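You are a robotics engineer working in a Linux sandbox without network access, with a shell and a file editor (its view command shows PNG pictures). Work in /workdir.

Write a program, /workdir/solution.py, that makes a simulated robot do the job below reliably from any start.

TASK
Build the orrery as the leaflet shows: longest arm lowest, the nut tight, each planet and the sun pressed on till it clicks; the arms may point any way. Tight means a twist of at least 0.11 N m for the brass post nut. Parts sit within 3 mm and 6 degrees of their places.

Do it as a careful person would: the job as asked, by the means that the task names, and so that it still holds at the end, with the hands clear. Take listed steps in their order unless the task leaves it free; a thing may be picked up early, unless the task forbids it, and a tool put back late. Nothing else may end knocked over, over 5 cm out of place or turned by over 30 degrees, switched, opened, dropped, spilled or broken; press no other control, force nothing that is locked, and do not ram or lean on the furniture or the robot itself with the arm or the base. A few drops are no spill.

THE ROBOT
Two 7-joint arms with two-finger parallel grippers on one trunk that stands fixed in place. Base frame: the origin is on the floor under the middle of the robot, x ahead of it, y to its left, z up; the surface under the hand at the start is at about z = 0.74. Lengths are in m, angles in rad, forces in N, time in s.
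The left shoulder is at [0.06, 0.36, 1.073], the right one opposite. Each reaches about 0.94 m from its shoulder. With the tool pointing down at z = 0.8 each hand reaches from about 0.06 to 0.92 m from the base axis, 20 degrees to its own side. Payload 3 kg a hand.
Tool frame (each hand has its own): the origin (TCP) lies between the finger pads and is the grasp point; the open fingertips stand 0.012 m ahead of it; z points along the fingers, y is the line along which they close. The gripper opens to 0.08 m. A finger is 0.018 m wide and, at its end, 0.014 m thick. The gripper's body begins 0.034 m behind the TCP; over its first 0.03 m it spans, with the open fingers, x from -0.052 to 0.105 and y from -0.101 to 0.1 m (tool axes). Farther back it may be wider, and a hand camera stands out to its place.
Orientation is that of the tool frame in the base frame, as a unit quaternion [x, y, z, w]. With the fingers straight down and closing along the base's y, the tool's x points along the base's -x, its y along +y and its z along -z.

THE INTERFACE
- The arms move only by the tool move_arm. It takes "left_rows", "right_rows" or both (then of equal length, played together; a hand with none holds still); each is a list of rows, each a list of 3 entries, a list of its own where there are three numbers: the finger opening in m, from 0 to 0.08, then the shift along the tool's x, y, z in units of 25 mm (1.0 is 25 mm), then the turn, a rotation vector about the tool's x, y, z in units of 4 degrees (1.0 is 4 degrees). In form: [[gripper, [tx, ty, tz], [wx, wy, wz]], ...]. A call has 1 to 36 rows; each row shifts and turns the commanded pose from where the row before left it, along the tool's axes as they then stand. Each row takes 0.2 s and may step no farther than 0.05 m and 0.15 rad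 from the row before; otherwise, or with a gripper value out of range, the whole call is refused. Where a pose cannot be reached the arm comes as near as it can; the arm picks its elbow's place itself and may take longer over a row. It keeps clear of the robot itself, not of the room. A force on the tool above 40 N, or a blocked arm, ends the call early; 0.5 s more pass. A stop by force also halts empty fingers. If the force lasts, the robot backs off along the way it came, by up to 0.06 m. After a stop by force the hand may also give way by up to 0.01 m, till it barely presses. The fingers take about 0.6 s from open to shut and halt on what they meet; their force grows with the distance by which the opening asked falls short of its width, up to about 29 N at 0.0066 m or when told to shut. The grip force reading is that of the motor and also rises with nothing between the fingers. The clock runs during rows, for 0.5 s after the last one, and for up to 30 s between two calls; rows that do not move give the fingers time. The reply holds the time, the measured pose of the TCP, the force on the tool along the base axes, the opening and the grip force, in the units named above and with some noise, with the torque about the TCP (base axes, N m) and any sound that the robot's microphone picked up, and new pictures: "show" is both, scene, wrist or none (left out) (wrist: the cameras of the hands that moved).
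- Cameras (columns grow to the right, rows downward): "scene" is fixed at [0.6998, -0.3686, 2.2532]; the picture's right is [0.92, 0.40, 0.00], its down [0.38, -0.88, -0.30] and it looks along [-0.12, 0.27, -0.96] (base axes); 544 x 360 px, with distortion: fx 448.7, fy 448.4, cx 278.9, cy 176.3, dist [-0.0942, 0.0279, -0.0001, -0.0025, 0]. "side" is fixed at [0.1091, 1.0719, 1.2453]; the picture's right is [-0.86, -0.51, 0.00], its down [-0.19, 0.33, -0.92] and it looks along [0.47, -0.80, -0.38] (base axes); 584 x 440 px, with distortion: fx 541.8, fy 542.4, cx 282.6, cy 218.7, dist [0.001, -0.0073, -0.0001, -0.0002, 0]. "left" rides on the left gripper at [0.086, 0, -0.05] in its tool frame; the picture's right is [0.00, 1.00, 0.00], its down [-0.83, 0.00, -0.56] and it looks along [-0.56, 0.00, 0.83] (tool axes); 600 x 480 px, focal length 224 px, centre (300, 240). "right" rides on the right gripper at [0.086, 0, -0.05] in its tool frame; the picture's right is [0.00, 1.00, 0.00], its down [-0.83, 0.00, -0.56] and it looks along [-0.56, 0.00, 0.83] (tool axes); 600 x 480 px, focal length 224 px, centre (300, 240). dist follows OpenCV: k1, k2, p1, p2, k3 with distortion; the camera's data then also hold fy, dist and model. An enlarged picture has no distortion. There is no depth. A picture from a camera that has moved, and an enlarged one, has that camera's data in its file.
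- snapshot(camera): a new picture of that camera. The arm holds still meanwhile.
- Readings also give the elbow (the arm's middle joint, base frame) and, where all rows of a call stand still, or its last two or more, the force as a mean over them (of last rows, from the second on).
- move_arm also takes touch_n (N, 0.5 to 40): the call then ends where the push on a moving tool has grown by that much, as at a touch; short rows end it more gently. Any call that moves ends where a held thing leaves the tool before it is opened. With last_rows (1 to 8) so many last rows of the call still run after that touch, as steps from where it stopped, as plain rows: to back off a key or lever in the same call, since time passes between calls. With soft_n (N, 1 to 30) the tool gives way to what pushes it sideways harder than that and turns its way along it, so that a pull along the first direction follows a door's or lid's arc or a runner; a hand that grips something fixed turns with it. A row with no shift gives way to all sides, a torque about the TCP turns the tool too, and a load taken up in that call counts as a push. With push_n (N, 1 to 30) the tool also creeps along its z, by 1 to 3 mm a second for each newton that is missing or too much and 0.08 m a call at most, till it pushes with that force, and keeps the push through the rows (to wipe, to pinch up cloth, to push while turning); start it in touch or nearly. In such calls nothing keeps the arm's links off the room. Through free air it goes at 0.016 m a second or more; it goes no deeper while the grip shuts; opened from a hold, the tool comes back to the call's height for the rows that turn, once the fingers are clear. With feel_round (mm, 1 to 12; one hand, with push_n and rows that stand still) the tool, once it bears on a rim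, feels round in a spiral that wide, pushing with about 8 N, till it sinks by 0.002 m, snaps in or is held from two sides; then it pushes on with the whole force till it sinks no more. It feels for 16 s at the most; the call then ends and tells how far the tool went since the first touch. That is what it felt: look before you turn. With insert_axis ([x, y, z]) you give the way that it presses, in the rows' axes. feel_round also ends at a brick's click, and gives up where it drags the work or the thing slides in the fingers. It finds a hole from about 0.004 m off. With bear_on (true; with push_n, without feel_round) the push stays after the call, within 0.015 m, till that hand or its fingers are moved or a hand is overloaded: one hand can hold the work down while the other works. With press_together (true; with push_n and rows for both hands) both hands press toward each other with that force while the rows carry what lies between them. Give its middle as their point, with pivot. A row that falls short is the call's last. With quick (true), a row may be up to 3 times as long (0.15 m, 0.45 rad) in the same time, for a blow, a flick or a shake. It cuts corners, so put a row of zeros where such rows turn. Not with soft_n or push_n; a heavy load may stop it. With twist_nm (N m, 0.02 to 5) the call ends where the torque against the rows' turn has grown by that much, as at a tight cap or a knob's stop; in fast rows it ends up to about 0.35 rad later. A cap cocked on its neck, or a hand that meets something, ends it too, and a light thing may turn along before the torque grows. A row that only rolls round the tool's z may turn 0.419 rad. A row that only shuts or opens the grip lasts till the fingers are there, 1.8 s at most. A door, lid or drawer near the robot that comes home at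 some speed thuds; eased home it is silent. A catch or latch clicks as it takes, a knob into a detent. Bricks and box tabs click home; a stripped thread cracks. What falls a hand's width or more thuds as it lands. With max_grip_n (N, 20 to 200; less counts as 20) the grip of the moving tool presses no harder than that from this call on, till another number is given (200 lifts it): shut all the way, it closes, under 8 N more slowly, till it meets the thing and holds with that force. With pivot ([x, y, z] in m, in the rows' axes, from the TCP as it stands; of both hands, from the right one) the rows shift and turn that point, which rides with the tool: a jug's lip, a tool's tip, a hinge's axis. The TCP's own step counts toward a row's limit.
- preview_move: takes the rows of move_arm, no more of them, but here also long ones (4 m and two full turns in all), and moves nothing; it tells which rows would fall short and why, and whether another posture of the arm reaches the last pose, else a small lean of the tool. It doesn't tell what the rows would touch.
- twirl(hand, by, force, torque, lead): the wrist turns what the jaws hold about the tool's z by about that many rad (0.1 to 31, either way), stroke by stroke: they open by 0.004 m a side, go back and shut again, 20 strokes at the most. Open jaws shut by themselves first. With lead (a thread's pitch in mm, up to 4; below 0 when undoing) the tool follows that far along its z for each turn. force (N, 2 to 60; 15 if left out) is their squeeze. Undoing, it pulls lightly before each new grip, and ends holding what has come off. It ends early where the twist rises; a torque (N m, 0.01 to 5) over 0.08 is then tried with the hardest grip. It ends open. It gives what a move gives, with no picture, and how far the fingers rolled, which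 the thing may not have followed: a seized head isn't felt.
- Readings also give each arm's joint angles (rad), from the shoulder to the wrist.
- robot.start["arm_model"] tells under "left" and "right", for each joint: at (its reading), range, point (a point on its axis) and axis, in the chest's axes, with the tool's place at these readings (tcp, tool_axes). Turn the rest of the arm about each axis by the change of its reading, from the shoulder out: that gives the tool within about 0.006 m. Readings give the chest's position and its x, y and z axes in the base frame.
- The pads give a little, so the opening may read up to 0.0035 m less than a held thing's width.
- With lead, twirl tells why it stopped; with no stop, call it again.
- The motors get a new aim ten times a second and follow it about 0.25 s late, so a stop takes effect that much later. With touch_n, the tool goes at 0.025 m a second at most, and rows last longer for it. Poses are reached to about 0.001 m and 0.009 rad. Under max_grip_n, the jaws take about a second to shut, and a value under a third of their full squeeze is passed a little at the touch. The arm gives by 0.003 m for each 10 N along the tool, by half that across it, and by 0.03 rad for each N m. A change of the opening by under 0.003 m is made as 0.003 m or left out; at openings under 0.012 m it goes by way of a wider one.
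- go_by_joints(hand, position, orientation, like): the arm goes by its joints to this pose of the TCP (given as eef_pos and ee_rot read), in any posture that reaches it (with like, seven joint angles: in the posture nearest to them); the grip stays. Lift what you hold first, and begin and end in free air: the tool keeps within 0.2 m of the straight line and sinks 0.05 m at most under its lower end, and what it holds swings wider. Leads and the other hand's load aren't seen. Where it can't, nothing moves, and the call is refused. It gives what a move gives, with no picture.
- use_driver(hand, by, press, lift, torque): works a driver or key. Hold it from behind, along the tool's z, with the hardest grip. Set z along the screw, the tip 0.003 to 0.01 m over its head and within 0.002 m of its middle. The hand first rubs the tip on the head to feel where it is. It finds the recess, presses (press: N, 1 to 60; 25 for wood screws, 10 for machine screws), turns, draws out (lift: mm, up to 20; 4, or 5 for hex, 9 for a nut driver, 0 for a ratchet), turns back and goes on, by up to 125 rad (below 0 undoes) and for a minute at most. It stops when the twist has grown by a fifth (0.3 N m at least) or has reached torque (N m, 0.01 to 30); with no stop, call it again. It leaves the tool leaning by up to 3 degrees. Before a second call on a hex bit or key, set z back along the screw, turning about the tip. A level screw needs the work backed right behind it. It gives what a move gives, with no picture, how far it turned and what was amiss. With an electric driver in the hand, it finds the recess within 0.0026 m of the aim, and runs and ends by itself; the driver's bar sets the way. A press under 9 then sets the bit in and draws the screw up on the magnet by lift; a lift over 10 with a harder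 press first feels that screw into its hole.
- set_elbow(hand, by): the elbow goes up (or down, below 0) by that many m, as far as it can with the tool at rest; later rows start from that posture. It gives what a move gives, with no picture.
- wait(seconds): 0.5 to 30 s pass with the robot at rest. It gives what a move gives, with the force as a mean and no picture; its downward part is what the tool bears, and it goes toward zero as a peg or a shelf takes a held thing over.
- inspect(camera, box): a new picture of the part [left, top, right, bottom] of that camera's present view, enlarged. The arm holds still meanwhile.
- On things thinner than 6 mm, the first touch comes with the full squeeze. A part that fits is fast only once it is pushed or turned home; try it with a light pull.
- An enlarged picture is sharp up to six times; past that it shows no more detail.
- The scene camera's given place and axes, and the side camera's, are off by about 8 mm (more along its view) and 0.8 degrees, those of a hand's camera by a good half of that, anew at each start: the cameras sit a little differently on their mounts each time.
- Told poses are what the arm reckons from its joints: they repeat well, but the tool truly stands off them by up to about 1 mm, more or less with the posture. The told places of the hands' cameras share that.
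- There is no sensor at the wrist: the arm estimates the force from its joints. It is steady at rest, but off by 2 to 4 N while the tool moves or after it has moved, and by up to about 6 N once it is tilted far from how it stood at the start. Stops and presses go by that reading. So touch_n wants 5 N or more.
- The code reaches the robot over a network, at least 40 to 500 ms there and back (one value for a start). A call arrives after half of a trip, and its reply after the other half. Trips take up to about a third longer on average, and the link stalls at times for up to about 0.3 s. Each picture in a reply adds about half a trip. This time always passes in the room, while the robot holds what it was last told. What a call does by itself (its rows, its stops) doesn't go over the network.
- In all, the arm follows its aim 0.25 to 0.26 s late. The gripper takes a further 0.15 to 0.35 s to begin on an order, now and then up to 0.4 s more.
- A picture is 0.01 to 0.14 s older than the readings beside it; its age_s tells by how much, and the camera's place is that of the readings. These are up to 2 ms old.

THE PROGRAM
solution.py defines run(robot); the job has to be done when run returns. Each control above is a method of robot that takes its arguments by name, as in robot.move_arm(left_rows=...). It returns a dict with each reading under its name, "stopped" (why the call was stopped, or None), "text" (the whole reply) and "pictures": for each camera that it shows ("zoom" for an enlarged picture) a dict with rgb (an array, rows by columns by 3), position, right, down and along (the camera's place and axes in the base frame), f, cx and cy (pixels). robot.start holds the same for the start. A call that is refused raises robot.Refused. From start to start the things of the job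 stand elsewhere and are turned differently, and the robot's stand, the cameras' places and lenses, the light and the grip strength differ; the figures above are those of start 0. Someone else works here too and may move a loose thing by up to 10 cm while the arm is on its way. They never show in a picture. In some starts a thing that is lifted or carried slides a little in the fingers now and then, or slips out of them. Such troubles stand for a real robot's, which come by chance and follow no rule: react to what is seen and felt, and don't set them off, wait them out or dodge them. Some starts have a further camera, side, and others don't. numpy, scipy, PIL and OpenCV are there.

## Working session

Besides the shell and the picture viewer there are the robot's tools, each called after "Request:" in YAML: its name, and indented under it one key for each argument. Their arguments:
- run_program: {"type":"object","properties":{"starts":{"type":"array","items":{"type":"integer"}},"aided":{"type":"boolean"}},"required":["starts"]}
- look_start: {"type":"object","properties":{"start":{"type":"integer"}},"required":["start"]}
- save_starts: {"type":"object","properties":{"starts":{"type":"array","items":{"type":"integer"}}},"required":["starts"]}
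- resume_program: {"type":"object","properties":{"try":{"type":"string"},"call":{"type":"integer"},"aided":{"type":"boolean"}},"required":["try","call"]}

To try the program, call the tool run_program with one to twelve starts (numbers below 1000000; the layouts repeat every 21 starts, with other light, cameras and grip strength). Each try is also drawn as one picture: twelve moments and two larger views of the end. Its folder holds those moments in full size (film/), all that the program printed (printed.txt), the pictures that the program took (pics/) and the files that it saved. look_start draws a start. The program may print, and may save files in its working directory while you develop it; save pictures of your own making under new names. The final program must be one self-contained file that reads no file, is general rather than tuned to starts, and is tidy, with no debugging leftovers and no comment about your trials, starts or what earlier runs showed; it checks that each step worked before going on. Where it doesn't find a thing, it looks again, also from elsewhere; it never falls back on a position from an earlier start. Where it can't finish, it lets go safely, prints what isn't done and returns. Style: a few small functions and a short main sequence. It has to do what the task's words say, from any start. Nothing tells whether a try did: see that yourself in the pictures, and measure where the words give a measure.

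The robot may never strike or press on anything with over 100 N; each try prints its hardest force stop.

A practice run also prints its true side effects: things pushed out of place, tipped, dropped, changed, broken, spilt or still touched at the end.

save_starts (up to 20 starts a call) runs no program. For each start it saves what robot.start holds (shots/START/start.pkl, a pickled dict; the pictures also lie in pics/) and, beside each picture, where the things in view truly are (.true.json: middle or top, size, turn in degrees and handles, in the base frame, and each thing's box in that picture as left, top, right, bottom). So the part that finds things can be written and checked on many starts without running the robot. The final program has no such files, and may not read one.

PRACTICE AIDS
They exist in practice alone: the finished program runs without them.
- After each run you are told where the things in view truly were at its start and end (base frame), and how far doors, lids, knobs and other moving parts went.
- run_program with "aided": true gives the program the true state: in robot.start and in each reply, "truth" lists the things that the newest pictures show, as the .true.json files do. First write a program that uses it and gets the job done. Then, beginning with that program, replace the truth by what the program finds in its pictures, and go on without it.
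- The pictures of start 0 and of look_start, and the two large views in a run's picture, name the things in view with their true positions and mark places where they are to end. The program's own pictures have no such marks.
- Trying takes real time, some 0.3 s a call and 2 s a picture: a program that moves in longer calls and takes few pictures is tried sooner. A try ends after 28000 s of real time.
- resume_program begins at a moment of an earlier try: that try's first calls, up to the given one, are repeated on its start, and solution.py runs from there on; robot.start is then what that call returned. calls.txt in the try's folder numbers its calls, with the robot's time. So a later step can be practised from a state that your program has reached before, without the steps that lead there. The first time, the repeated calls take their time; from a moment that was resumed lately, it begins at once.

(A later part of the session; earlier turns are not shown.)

```bash
cd /workdir; ls; ls src tools; wc -l src/*.py
```

```text
__pycache__
exp
old_exp
old_src
pics
runs
shots
solution.py
src
start0
tools
view
src:
10_geometry.py
15_things.py
20_view.py
30_hand.py
40_calib.py
45_finding.py
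50_world.py
60_planning.py
70_steps.py
90_main.py

tools:
brief.sh
build.sh
cal1.py
cal2.py
cal3.py
cal_left0.npy
col1.py
core.py
det1.py
det2.py
dev.py
e.py
fake.py
fk.py
geo1.py
geo2.py
gist.sh
grip1.py
head1.py
head2.py
head3.py
head4.py
ik1.py
lib0.py
log.sh
mk.py
montage.py
ortho.py
press.py
py.sh
rl.py
rp.py
saved.py
show.py
shut.py
story.sh
sub.py
sv.py
t.py
t1.py
t2.py
t3.py
truth_table.py
vis0.py
wt.py
  163 src/10_geometry.py
  199 src/15_things.py
  132 src/20_view.py
  279 src/30_hand.py
   62 src/40_calib.py
  217 src/45_finding.py
  258 src/50_world.py
  171 src/60_planning.py
  304 src/70_steps.py
   68 src/90_main.py
 1853 total
```

```bash
cd /workdir; cat src/10_geometry.py src/15_things.py src/20_view.py
```

```text
"""Builds the orrery in the leaflet's order: the arms, the nut, the sun, the planets and the ring."""
from contextlib import suppress
from dataclasses import dataclass, field, replace
from functools import cached_property, lru_cache
from itertools import product

import cv2
import numpy as np
from numpy.linalg import inv, norm
from scipy.sparse.csgraph import dijkstra
from scipy.spatial.transform import Rotation

UP = np.array([0.0, 0.0, 1.0])
TOOL_DOWN = np.diag([-1.0, 1.0, -1.0])
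CAMERA_AT = np.array([0.086, 0.0, -0.05])
CAMERA_AXES = np.array([[0.0, -0.8269, -0.5623], [1.0, 0.0, 0.0], [0.0, -0.5623, 0.8269]])
YAWS = np.arange(-180, 180, 15)

TABLE_Z, TRAY_Z = 0.740, 0.749
DIAL_HEIGHT, DIAL_RINGS = 0.019, (0.0647, 0.0446)
COLLAR_HEIGHT, SHOULDER_HEIGHT, POST_HEIGHT = 0.040, 0.129, 0.141
HUB_HEIGHT, SOCKET_HEIGHT, PEG_LENGTH, PIN_LENGTH = 0.011, 0.012, 0.011, 0.0075
NUT_HEIGHT, NUT_PIN_HEIGHT, SUN_RADIUS, SUN_FLAT = 0.030, 0.0405, 0.020, 0.0192
LIKELY, SURE = 0.5, 0.58
TORQUE = 0.2
SOLO = ()
HOVER, RETREAT, RELEASE, ROD_OPENING = 0.06, 0.045, 0.009, 0.015
# how far the tool is to lean from a part's own axis, so that the hand's camera sees it go on
LEANS = {"arm": 0, "nut": 35, "sun": 20, "planet": 34, "ring": 10}

# the arm's colour, length and height, the ball's colours and radius, and the way the arm is to point
PLANETS = {"neptune": ("blue", 0.223, 0.118, "blue", 0.0105, 180),
           "uranus": ("teal", 0.199, 0.107, "teal", 0.011, -150),
           "saturn": ("yellow", 0.164, 0.094, "yellow", 0.013, 150),
           "jupiter": ("brown", 0.124, 0.080, "brown cream", 0.016, -150),
           "mars": ("red", 0.098, 0.077, "red", 0.0075, 150),
           "earth": ("green", 0.078, 0.064, "sea shoal shore land", 0.0095, -150),
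           "venus": ("white", 0.058, 0.053, "white", 0.009, 0),
           "mercury": ("grey", 0.040, 0.044, "grey", 0.007, 150)}
ORDER = [name + " arm" for name in PLANETS] + ["nut", "sun", *list(PLANETS)[4:], *list(PLANETS)[:4], "ring"]

# logarithms of red over green, of blue over green and of the lightness, against the table's; the lightness's spread
COLOURS = {"table": (0, 0, 0, 0.4), "wood": (0.25, -0.35, 0, 0.4), "paper": (0.06, -0.05, 0.35, 0.25),
           "cloth": (-0.35, 0.41, -0.5, 0.5), "navy": (-0.11, 0.35, -0.9, 0.5), "brass": (0.27, -0.93, -0.2, 0.8),
           "blue": (-0.26, 0.77, -0.45, 0.6), "teal": (-0.7, -0.02, -0.1, 0.5), "yellow": (0.21, -0.78, 0, 0.5),
           "brown": (0.41, -0.43, -0.3, 0.35), "red": (0.8, -0.2, -0.4, 0.5), "green": (-0.72, -0.52, -0.35, 0.5),
           "white": (0.08, -0.11, 0.25, 0.3), "grey": (0.045, 0.005, -0.22, 0.25), "cream": (0.12, -0.25, 0.25, 0.3),
           "orange": (0.62, -1.18, -0.3, 0.6), "sea": (-0.52, 0.32, -0.5, 0.4), "shoal": (-0.66, 0.17, -0.5, 0.4),
           "shore": (-0.7, -0.2, -0.5, 0.4), "land": (-0.62, -0.45, -0.5, 0.4),
           "glint": (0.1, -0.53, 0.55, 0.25), "dull": (0.21, -0.6, -0.3, 0.5)}
BRASS = "brass glint dull"


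class Failed(Exception):
    """A step did not work."""


class NoWay(Failed):
    """A hand cannot get where it should."""


class Missing(Failed):
    """A part cannot be found."""


class Dropped(Failed):
    """The held part has left the fingers."""


# ---------------------------------------------------------------- geometry

def unit(v):
    return v / np.maximum(norm(v, axis=-1, keepdims=True), 1e-12)


def turn(rotvecs):
    w = np.asarray(rotvecs, float)
    return Rotation.from_rotvec(w.reshape(-1, 3).copy()).as_matrix().reshape(w.shape + (3,))


def rotvec(R):
    return Rotation.from_matrix(R).as_rotvec()


def spin(degrees, axis=UP):
    return turn(np.radians(degrees)[..., None] * np.asarray(axis))


def swing(a, b):
    """The shortest turn that takes direction a to b."""
    axis = np.cross(a, b)
    return turn(unit(axis + 1e-9) * np.arctan2(norm(axis, axis=-1), (a * b).sum(-1))[..., None])


def angle(a, b):
    return np.degrees(np.arccos(np.clip((unit(a) * unit(b)).sum(-1), -1, 1)))


def heading(v):
    return np.degrees(np.arctan2(v[..., 1], v[..., 0]))


def toward(degrees):
    a = np.radians(degrees)
    return np.stack([np.cos(a), np.sin(a), 0 * a], -1)


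def tool(yaw, pitch=0.0):
    """Fingers down, the camera facing yaw; a pitch leans the fingertips that way too."""
    return spin(yaw) @ spin(pitch, [0, -1, 0]) @ TOOL_DOWN


def pose(p, R=np.eye(3)):
    """A pose as a 4 x 4 matrix, or a stack of them."""
    p = np.asarray(p, float)
    T = np.zeros(np.broadcast_shapes(p.shape[:-1], R.shape[:-2]) + (4, 4))
    T[..., :3, :3], T[..., :3, 3], T[..., 3, 3] = R, p, 1
    return T


def place(T):
    return T[..., :3, 3]


def axes(T):
    return T[..., :3, :3]


def axis(T):
    return T[..., :3, 2]


def shifted(T, by):
    return pose(place(T) + by, axes(T))


def carried(T, points):
    """Points given in the frame T, in the frame that T is given in."""
    points = np.asarray(points, float)
    return points @ np.swapaxes(axes(T), -1, -2) + (place(T)[..., None, :] if points.ndim > 1 else place(T))


def nudged(T, x, about):
    """The pose shifted by x[:3] and turned by x[3:] about a point, all in its own frame."""
    R = turn(x[..., 3:])
    return T @ pose(x[..., :3] + about - R @ about, R)


def grid(*values):
    """All combinations of the values, one column each."""
    return [column.ravel() for column in np.meshgrid(*values, indexing="ij")]


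def line(a, b):
    return np.linspace(a, b, int(np.clip(norm(b - a) / 0.0007, 3, 60)))


def circle(centre, normal, radius):
    u = unit(np.cross(normal, [0.3, 0.5, 0.8]))
    a = np.linspace(0, 2 * np.pi, int(np.clip(radius / 0.00017, 20, 80)), endpoint=False)[:, None]
    return centre + radius * (np.cos(a) * u + np.sin(a) * np.cross(normal, u))


# ---------------------------------------------------------------- things

@dataclass(eq=False)
class Solid:
    """A ball, a drum about z or a block, by its middle and its half sizes."""
    kind: str
    centre: np.ndarray
    half: np.ndarray
    colour: str = None
    bore: float = 0.0
    turned: np.ndarray = None

    def spread(self, offsets):
        return self.centre + (offsets if self.turned is None else offsets @ self.turned.T)

    def gap(self, points):
        """The distance to the surface, below 0 inside."""
        d = points - self.centre
        x, y, z = np.moveaxis(abs(d if self.turned is None else d @ self.turned), -1, 0)
        if self.kind == "ball":
            return np.sqrt(x * x + y * y + z * z) - self.half[0]
        if self.kind == "drum":
            r = np.sqrt(x * x + y * y)
            out = [np.maximum(r - self.half[0], self.bore - r if self.bore else -1), z - self.half[2]]
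        else:
            out = [x - self.half[0], y - self.half[1], z - self.half[2]]
        return np.sqrt(sum(np.maximum(o, 0) ** 2 for o in out)) + np.minimum(np.maximum.reduce(out), 0)

    def beads(self):
        """Small balls that line the surface from inside, as rows of x, y, z and radius."""
        if self.kind == "ball":
            return np.append(self.centre, self.half[0])[None]
        r = min(self.half.min(), max(0.002, 0.36 * self.half.min()))
        room = self.half - r
        cells = np.column_stack(grid(*[np.linspace(-1, 1, int(np.ceil(h / r)) + 1) for h in room]))
        cells = cells[abs(cells).max(1) == 1]
        if self.kind == "drum":
            cells[:, :2] = unit(cells[:, :2]) * abs(cells[:, :2]).max(1, keepdims=True)
        return np.column_stack([self.spread(cells * room), np.full(len(cells), r)])

    def probes(self):
        """Where its colour is to show and where not, each as points and a blur; and how much that counts."""
        r = np.sort(self.half)[1]
        if r > 0.03:
            rim = toward(np.arange(0, 360, 12))
            rim /= abs(rim).max(1, keepdims=True) if self.kind == "block" else 1
            return [(self.spread(rim * (self.half + out) + self.half * UP), 0.004) for out in (-0.008, 0.008)], 1
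        core, longest = np.zeros((1, 3)), np.eye(3)[self.half.argmax()]
        if self.bore > r / 2:
            core, r = toward(np.arange(0, 360, 30)) * (r + self.bore) / 2, (r - self.bore) / 2
        elif self.half.max() > 2 * r:
            core = np.linspace(-longest, longest, 10) * (self.half.max() - r)
        return [(self.spread(core), 0.5 * r), (self.spread(core), 1.5 * r)], min(r, 0.006) ** 2

    def edges(self, eye):
        """The curves that may show as edges from the eye."""
        d, r, h = eye - self.centre, self.half[0], self.half[2] * UP
        if self.kind == "block":
            return [self.spread(line(*self.half * np.roll([[-0.97, y, z], [0.97, y, z]], k, 1)))
                    for y, z, k in product((-1, 1), (-1, 1), range(3))]
        if self.kind == "ball":
            k = r * r / (d @ d)
            return [circle(self.centre + k * d, unit(d), r * np.sqrt(1 - k))]
        rims = [circle(self.centre + end, UP, radius) for end in (h, -h) for radius in (r, self.bore) if radius]
        side = np.degrees(np.arccos(min(1, r / norm(d[:2]))))
        return rims + [self.centre + r * toward(heading(d) + a) + line(-0.9 * h, 0.9 * h) for a in (side, -side)]


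def ball(centre, radius, colour=None):
    return Solid("ball", np.array(centre, float), np.full(3, radius), colour)


def drum(bottom, top, radius, colour=None, bore=0.0, x=0.0):
    return Solid("drum", np.array([x, 0, (bottom + top) / 2]), np.array([radius, radius, (top - bottom) / 2]),
                 colour, bore)


def block(low, high, colour=None):
    return Solid("block", np.add(low, high) / 2, abs(np.subtract(high, low)) / 2, colour)


@dataclass(eq=False)
class Thing:
    """Solids in a frame of their own, z up when built; pose is None while its place is not known."""
    name: str
    kind: str
    solids: list
    pose: np.ndarray = None
    clicked: bool = False
    fitted: bool = False
    shunned: list = field(default_factory=list)

    @cached_property
    def beads(self):
        return np.concatenate([solid.beads() for solid in self.solids])

    @cached_property
    def bounds(self):
        reach = np.array([s.half if s.turned is None else abs(s.turned) @ s.half for s in self.solids])
        centres = np.array([s.centre for s in self.solids])
        return block((centres - reach).min(0), (centres + reach).max(0))

    def gap(self, points):
        local = carried(inv(self.pose), points)
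        return np.minimum.reduce([solid.gap(local) for solid in self.solids])

    def allows(self, points):
        """Whether the points lie away from where it was looked for in vain."""
        return np.all([norm(points - wrong, axis=-1) > 0.015 for wrong in [np.zeros(3), *self.shunned]], 0)

    def at(self, T):
        return Thing(self.name, self.kind, self.solids, T)


def clearances(beads, things, most=0.03):
    """How far each row of beads stays from each thing, up to most."""
    gaps = np.full((len(things), len(beads)), most)
    low, high = (beads[..., :3] - beads[..., 3:]).min(1), (beads[..., :3] + beads[..., 3:]).max(1)
    for thing, gap in zip(things, gaps):
        middle, half = carried(thing.pose, thing.bounds.centre), abs(axes(thing.pose)) @ thing.bounds.half + most
        rows = np.flatnonzero(((low < middle + half) & (high > middle - half)).all(1))
        row, column = np.nonzero((abs(beads[rows, :, :3] - middle) < half + beads[rows, :, 3:]).all(2))
        near = beads[rows[row], column]
        np.minimum.at(gap, rows[row], thing.gap(near[:, :3]) - near[:, 3])
    return gaps


def clearance(beads, things, most=0.03):
    return clearances(beads, things, most).min(0, initial=most)


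def in_sight(eyes, points, things, skip=0.0007):
    """Whether nothing lies on the line between each eye and its point."""
    way = eyes - points
    steps = np.minimum(skip + np.linspace(0, 1, 60) ** 1.7 * 0.25, norm(way, axis=1, keepdims=True) - 0.03)
    line = points[..., None, :] + unit(way)[:, None] * steps[..., None]
    return clearance(np.concatenate([line, np.zeros_like(line[..., :1])], 2), things, 0.001) > -0.0002


def beads_at(poses, beads):
    points = carried(poses, beads[:, :3])
    return np.concatenate([points, np.broadcast_to(beads[:, 3:], points.shape[:-1] + (1,))], -1)


def make_parts():
    """The kit's parts by name."""
    parts = [Thing("stand", "stand", [drum(0, DIAL_HEIGHT, 0.075, "navy"), drum(DIAL_HEIGHT, COLLAR_HEIGHT, 0.017),
                                      drum(COLLAR_HEIGHT, SHOULDER_HEIGHT, 0.005),
                                      drum(SHOULDER_HEIGHT, POST_HEIGHT - 0.001, 0.0039),
                                      drum(POST_HEIGHT - 0.001, POST_HEIGHT, 0.003)])]
    for name, (colour, length, height, tints, radius, _) in PLANETS.items():
        parts.append(Thing(name + " arm", "arm", [
            drum(0, HUB_HEIGHT, 0.013, BRASS, 0.0051), block([0.013, -0.005, 0], [length + 0.005, 0.005, 0.004], colour),
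            drum(0.004, height - SOCKET_HEIGHT, 0.003, x=length),
            drum(height - SOCKET_HEIGHT, height, 0.0055, BRASS, 0.0021, x=length)]))
        collar = PIN_LENGTH - PEG_LENGTH - radius
        tip, flange = collar - PIN_LENGTH, [drum(-0.0043, -0.001, 0.016)] * (name == "saturn")
        parts.append(Thing(name, "planet", [ball([0, 0, 0], radius, tints), *flange, drum(collar, 0.001 - radius, 0.004, BRASS),
                                            drum(tip + 0.002, collar, 0.002, BRASS), drum(tip, tip + 0.002, 0.0014)]))
    parts += [Thing("nut", "nut", [drum(0, NUT_HEIGHT, 0.0108, BRASS), drum(NUT_HEIGHT, NUT_PIN_HEIGHT - 0.001, 0.003, BRASS)]),
              Thing("sun", "sun", [ball([0, 0, 0], SUN_RADIUS, "orange")]),
              Thing("ring", "ring", [drum(-0.002, 0.002, 0.0225, "cream", 0.01335)])]
    return {part.name: part for part in parts}


def make_room(front, wall):
    """The table, the wall beside it and the shelf over it."""
    return Thing("room", "room", [block([front, wall, 0.6], [front + 0.8, 1.6, TABLE_Z]),
                                  block([-1, wall - 0.3, 0], [2, wall, 2]),
                                  block([front + 0.44, wall, 1.38], [2, 1.6, 2]),
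                                  block([front + 0.58, wall, 1.26], [2, 1.6, 2])], np.eye(4))


def make_props():
    """What else lies on the table: a tray on each side, the leaflet and a cloth."""
    props, top = [], TRAY_Z - TABLE_Z
    for name, side in (("left tray", 1), ("right tray", -1)):
        posts = [(-0.1245, 0.06, 0.008), (-0.06, 0.085, 0.008), (0, 0.06, 0.008), (0.055, 0.089, 0.008), (-0.13, 0, 0.004),
                 (0.13, 0, 0.004), (0.13, -0.05, 0.004), (-0.13, -0.1, 0.004), (0.122, 0.074, 0.007 - 0.004 * side)]
        props.append(Thing(name, "tray", [block([-0.159, -0.124, 0], [0.159, 0.124, top], "wood")] + [
            block([x - w, side * y - w, top], [x + w, side * y + w, top + 0.013]) for x, y, w in posts]))
    sheet = Solid("block", np.array([0.0705, 0, 0.133]), np.array([0.1505, 0.21, 0.002]), "paper", turned=spin(-62, [0, 1, 0]))
    return props + [Thing("leaflet", "leaflet", [sheet, block([0.09, -0.21, 0], [0.2, 0.21, 0.17])]),
                    Thing("cloth", "cloth", [drum(0, 0.06, 0.11, "cloth"), drum(0, 0.035, 0.125), drum(0, 0.085, 0.09)])]


@lru_cache(maxsize=None)
def gripper(millimetres):
    """The gripper at that opening, in the tool's frame, fingers first."""
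    w = millimetres / 2000
    fingers = [block([-x, side * w, back], [x, side * (w + thick), front]) for side in (1, -1) for x, thick, back, front
               in ((0.009, 0.015, 0.001, 0.0116), (0.0098, 0.018, -0.012, 0.003), (0.0105, 0.0245, -0.036, -0.010))]
    body = [block([-0.0195, -0.102, -0.06], [0.0195, 0.102, -0.034]), block([-0.024, -0.104, -0.106], [0.024, 0.104, -0.048]),
            block([-0.054, -0.018, -0.084], [-0.02, 0.018, -0.0435]), drum(-0.172, -0.104, 0.047),
            block([-0.03, -0.09, -0.142], [0.03, 0.09, -0.112]), block([0.02, -0.014, -0.1], [0.085, 0.014, -0.07]),
            Solid("block", np.array([0.0905, 0, -0.0645]), np.array([0.0145, 0.0145, 0.0145]), turned=spin(42, [0, 1, 0]))]
    return Thing("gripper", "gripper", fingers + body)


# ---------------------------------------------------------------- pictures

class View:
    """A picture of a point with its camera, and the parts of the robot that may hide something in it."""

    def __init__(self, picture, hand, point):
        self.rgb, self.hand, self.point = picture["rgb"], hand, point
        self.blinds = hand.body()[1:] + hand.other.body()
        u, _, vt = np.linalg.svd(np.column_stack([picture[k] for k in ("right", "down", "along")]))
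        self.told = pose(picture["position"], u @ vt)
        self.tool = self.told @ inv(pose(CAMERA_AT, CAMERA_AXES))
        self.f, self.scale = picture["f"], picture["f"] / max((point - place(self.told)) @ axis(self.told), 0.05)
        self.centre = np.array([picture["cx"], picture["cy"]]) - 0.5
        self.remount(hand.mount)

    def remount(self, mount):
        """Corrects the camera's told pose by a shift and a turn in its own axes."""
        camera = self.told @ pose(mount[:3], turn(mount[3:]))
        self.eye, self.axes = place(camera), axes(camera)
        return self

    @cached_property
    def tone(self):
        return np.sqrt(cv2.GaussianBlur(self.rgb.astype(np.float32), (0, 0), 0.7) + 4)

    @cached_property
    def shades(self):
        """For each pixel the three figures of COLOURS."""
        red, green, blue = np.moveaxis(np.log(cv2.GaussianBlur(self.rgb.astype(np.float32), (0, 0), 0.8) + 2), 2, 0)
        a, b, light = red - green - self.hand.cast[0], blue - green - self.hand.cast[1], (red + green + blue) / 3
        ground = np.any([np.hypot(a - COLOURS[k][0], b - COLOURS[k][1]) < 0.045 for k in ("table", "wood")], 0)
        return np.dstack([a, b, light - np.median(light[ground | (ground.mean() < 0.05)])]).astype(np.float32)

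    def likeness(self, colours):
        """How like one of the colours each pixel is, from 0 to 1; a paler or deeper shade still counts."""
        total = 0
        for a, b, light, spread in (COLOURS[name] for name in colours.split()):
            depth, (x, y) = np.hypot(a, b), unit(np.array([a + 1e-6, b]))
            scales = np.array([[0.012 + 0.21 * depth], [0.02 + 0.06 * depth], [spread]])
            matrix = np.array([[x, y, 0, -depth], [-y, x, 0, 0], [0, 0, 1, -light]]) / scales
            total += np.exp(-0.5 * (cv2.transform(self.shades, matrix) ** 2).sum(2))
        return np.minimum(total, 1)

    def uncovered(self, things):
        """1 for the pixels that none of the things takes up; the robot counts only before the picture's point."""
        mask, far = np.ones(self.rgb.shape[:2], np.float32), norm(self.point - self.eye) + 0.01
        for thing in things:
            for solid in thing.solids:
                points = carried(thing.pose, np.concatenate(solid.edges(carried(inv(thing.pose), self.eye))))
                points = points[(points - self.eye) @ self.axes[:, 2] > 0.035]
                if len(points) and (thing not in self.blinds or norm(points - self.eye, axis=1).min() < far):
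                    hull = cv2.convexHull(np.round(self.pixel(points)).astype(np.int32))
                    cv2.fillConvexPoly(mask, hull, 0)
        return cv2.erode(mask, np.ones((5, 5)))

    def pixel(self, points):
        v = (points - self.eye) @ self.axes
        return self.centre + self.f * v[..., :2] / np.maximum(v[..., 2:], 1e-3)

    def ray(self, pixels):
        d = (np.asarray(pixels, float) - self.centre) / self.f
        return unit(np.concatenate([d, np.ones_like(d[..., :1])], -1) @ self.axes.T)

    def on_level(self, pixels, z):
        d = self.ray(pixels)
        return self.eye + d * (z - self.eye[2]) / d[..., 2:]

    def inside(self, pixels, margin=3):
        return ((pixels > margin) & (pixels < np.array(self.rgb.shape[1::-1]) - 1 - margin)).all(-1)


def sample(image, pixels):
    """The image's values at the pixels, 0 outside it."""
    count = pixels.size // 2
    rows = np.resize(pixels.astype(np.float32), (count // 256 + 1, 256, 2))
    values = cv2.remap(image, rows, None, cv2.INTER_LINEAR).reshape((-1,) + image.shape[2:])
    return values[:count].reshape(pixels.shape[:-1] + image.shape[2:])


def soften(image, sigma):
    shrink = max(1, int(sigma / 3))
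    small = cv2.resize(image, None, fx=1 / shrink, fy=1 / shrink, interpolation=cv2.INTER_AREA)
    return cv2.resize(cv2.GaussianBlur(small, (0, 0), sigma / shrink), image.shape[::-1])


def edge_profiles(view, curve, reach, bright_line=False):
    """Looks across a curve: its pixels, its normals, the steps along these and how strong an edge each step shows."""
    pixels = view.pixel(curve)
    along = unit(np.gradient(pixels, axis=0) + 1e-9)
    across = along[:, ::-1] * [1, -1]
    steps = np.arange(-reach - 2, reach + 2.1, 0.5)
    probes = pixels[:, None] + steps[:, None] * across[:, None]
    tones = sum(sample(view.tone, probes + k * along[:, None]) for k in (-1.5, 0, 1.5)) / 3
    if bright_line:
        return pixels, across, steps[4:-4], (2 * tones[:, 4:-4] - tones[:, :-8] - tones[:, 8:])[..., :2].sum(-1)
    return pixels, across, steps[2:-2], norm(tones[:, 4:] - tones[:, :-4], axis=-1)


def nearest_edges(view, curve, reach, bright_line):
    """The edges that lie best beside a curve: their pixels, their normals and their strengths."""
    pixels, across, steps, strength = edge_profiles(view, curve, reach, bright_line)
    before, here, after = strength[:, :-2], strength[:, 1:-1], strength[:, 2:]
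    peaks = here * ((here >= before) & (here > after)) * np.exp(-0.5 * (steps[1:-1] / reach) ** 2)
    best = np.arange(len(pixels)), peaks.argmax(1)
    a, b, c = before[best], here[best], after[best]
    offset = steps[1:-1][best[1]] + 0.25 * np.clip((a - c) / np.minimum(a - 2 * b + c, -1e-6), -1, 1)
    return pixels + offset[:, None] * across, across, np.clip(peaks[best] - 0.2, 0, 1)


def fit_edges(model, guess, spread, reaches, bright_lines=0):
    """Fits model(x), rows of view, curve and weight, to the edges; gives x and the share of matched points."""
    guess, z = np.array(guess, float), np.zeros(len(guess))
    for reach in reaches:
        curves = model(guess + z * spread)
        found = [nearest_edges(view, curve, reach, k < bright_lines) for k, (view, curve, _) in enumerate(curves)]
        edges, normals, strengths = (np.concatenate(column) for column in zip(*found))
        weights = np.concatenate([weight * view.inside(view.pixel(curve), reach + 4) for view, curve, weight in curves])

        def misses(z):
            pixels = np.concatenate([view.pixel(curve) for view, curve, _ in model(guess + z * spread)])
            return ((pixels - edges) * normals).sum(1)

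        miss, step = misses(z), np.zeros(len(z))
        slope = np.column_stack([(misses(z + e * 1e-3) - miss) / 1e-3 for e in np.eye(len(z))])
        for k in range(8):
            left = miss + slope @ step
            w = weights * strengths / (1 + (left / max(0.5, 0.5 * reach * 0.7 ** k)) ** 2)
            step -= np.linalg.solve(slope.T @ (slope * w[:, None]) + np.eye(len(z)), slope.T @ (w * left) + z + step)
        z = z + step
    return guess + z * spread, float(np.average(np.minimum(2 * strengths, 1) * (abs(left) < 1.3), weights=weights + 1e-9))
```

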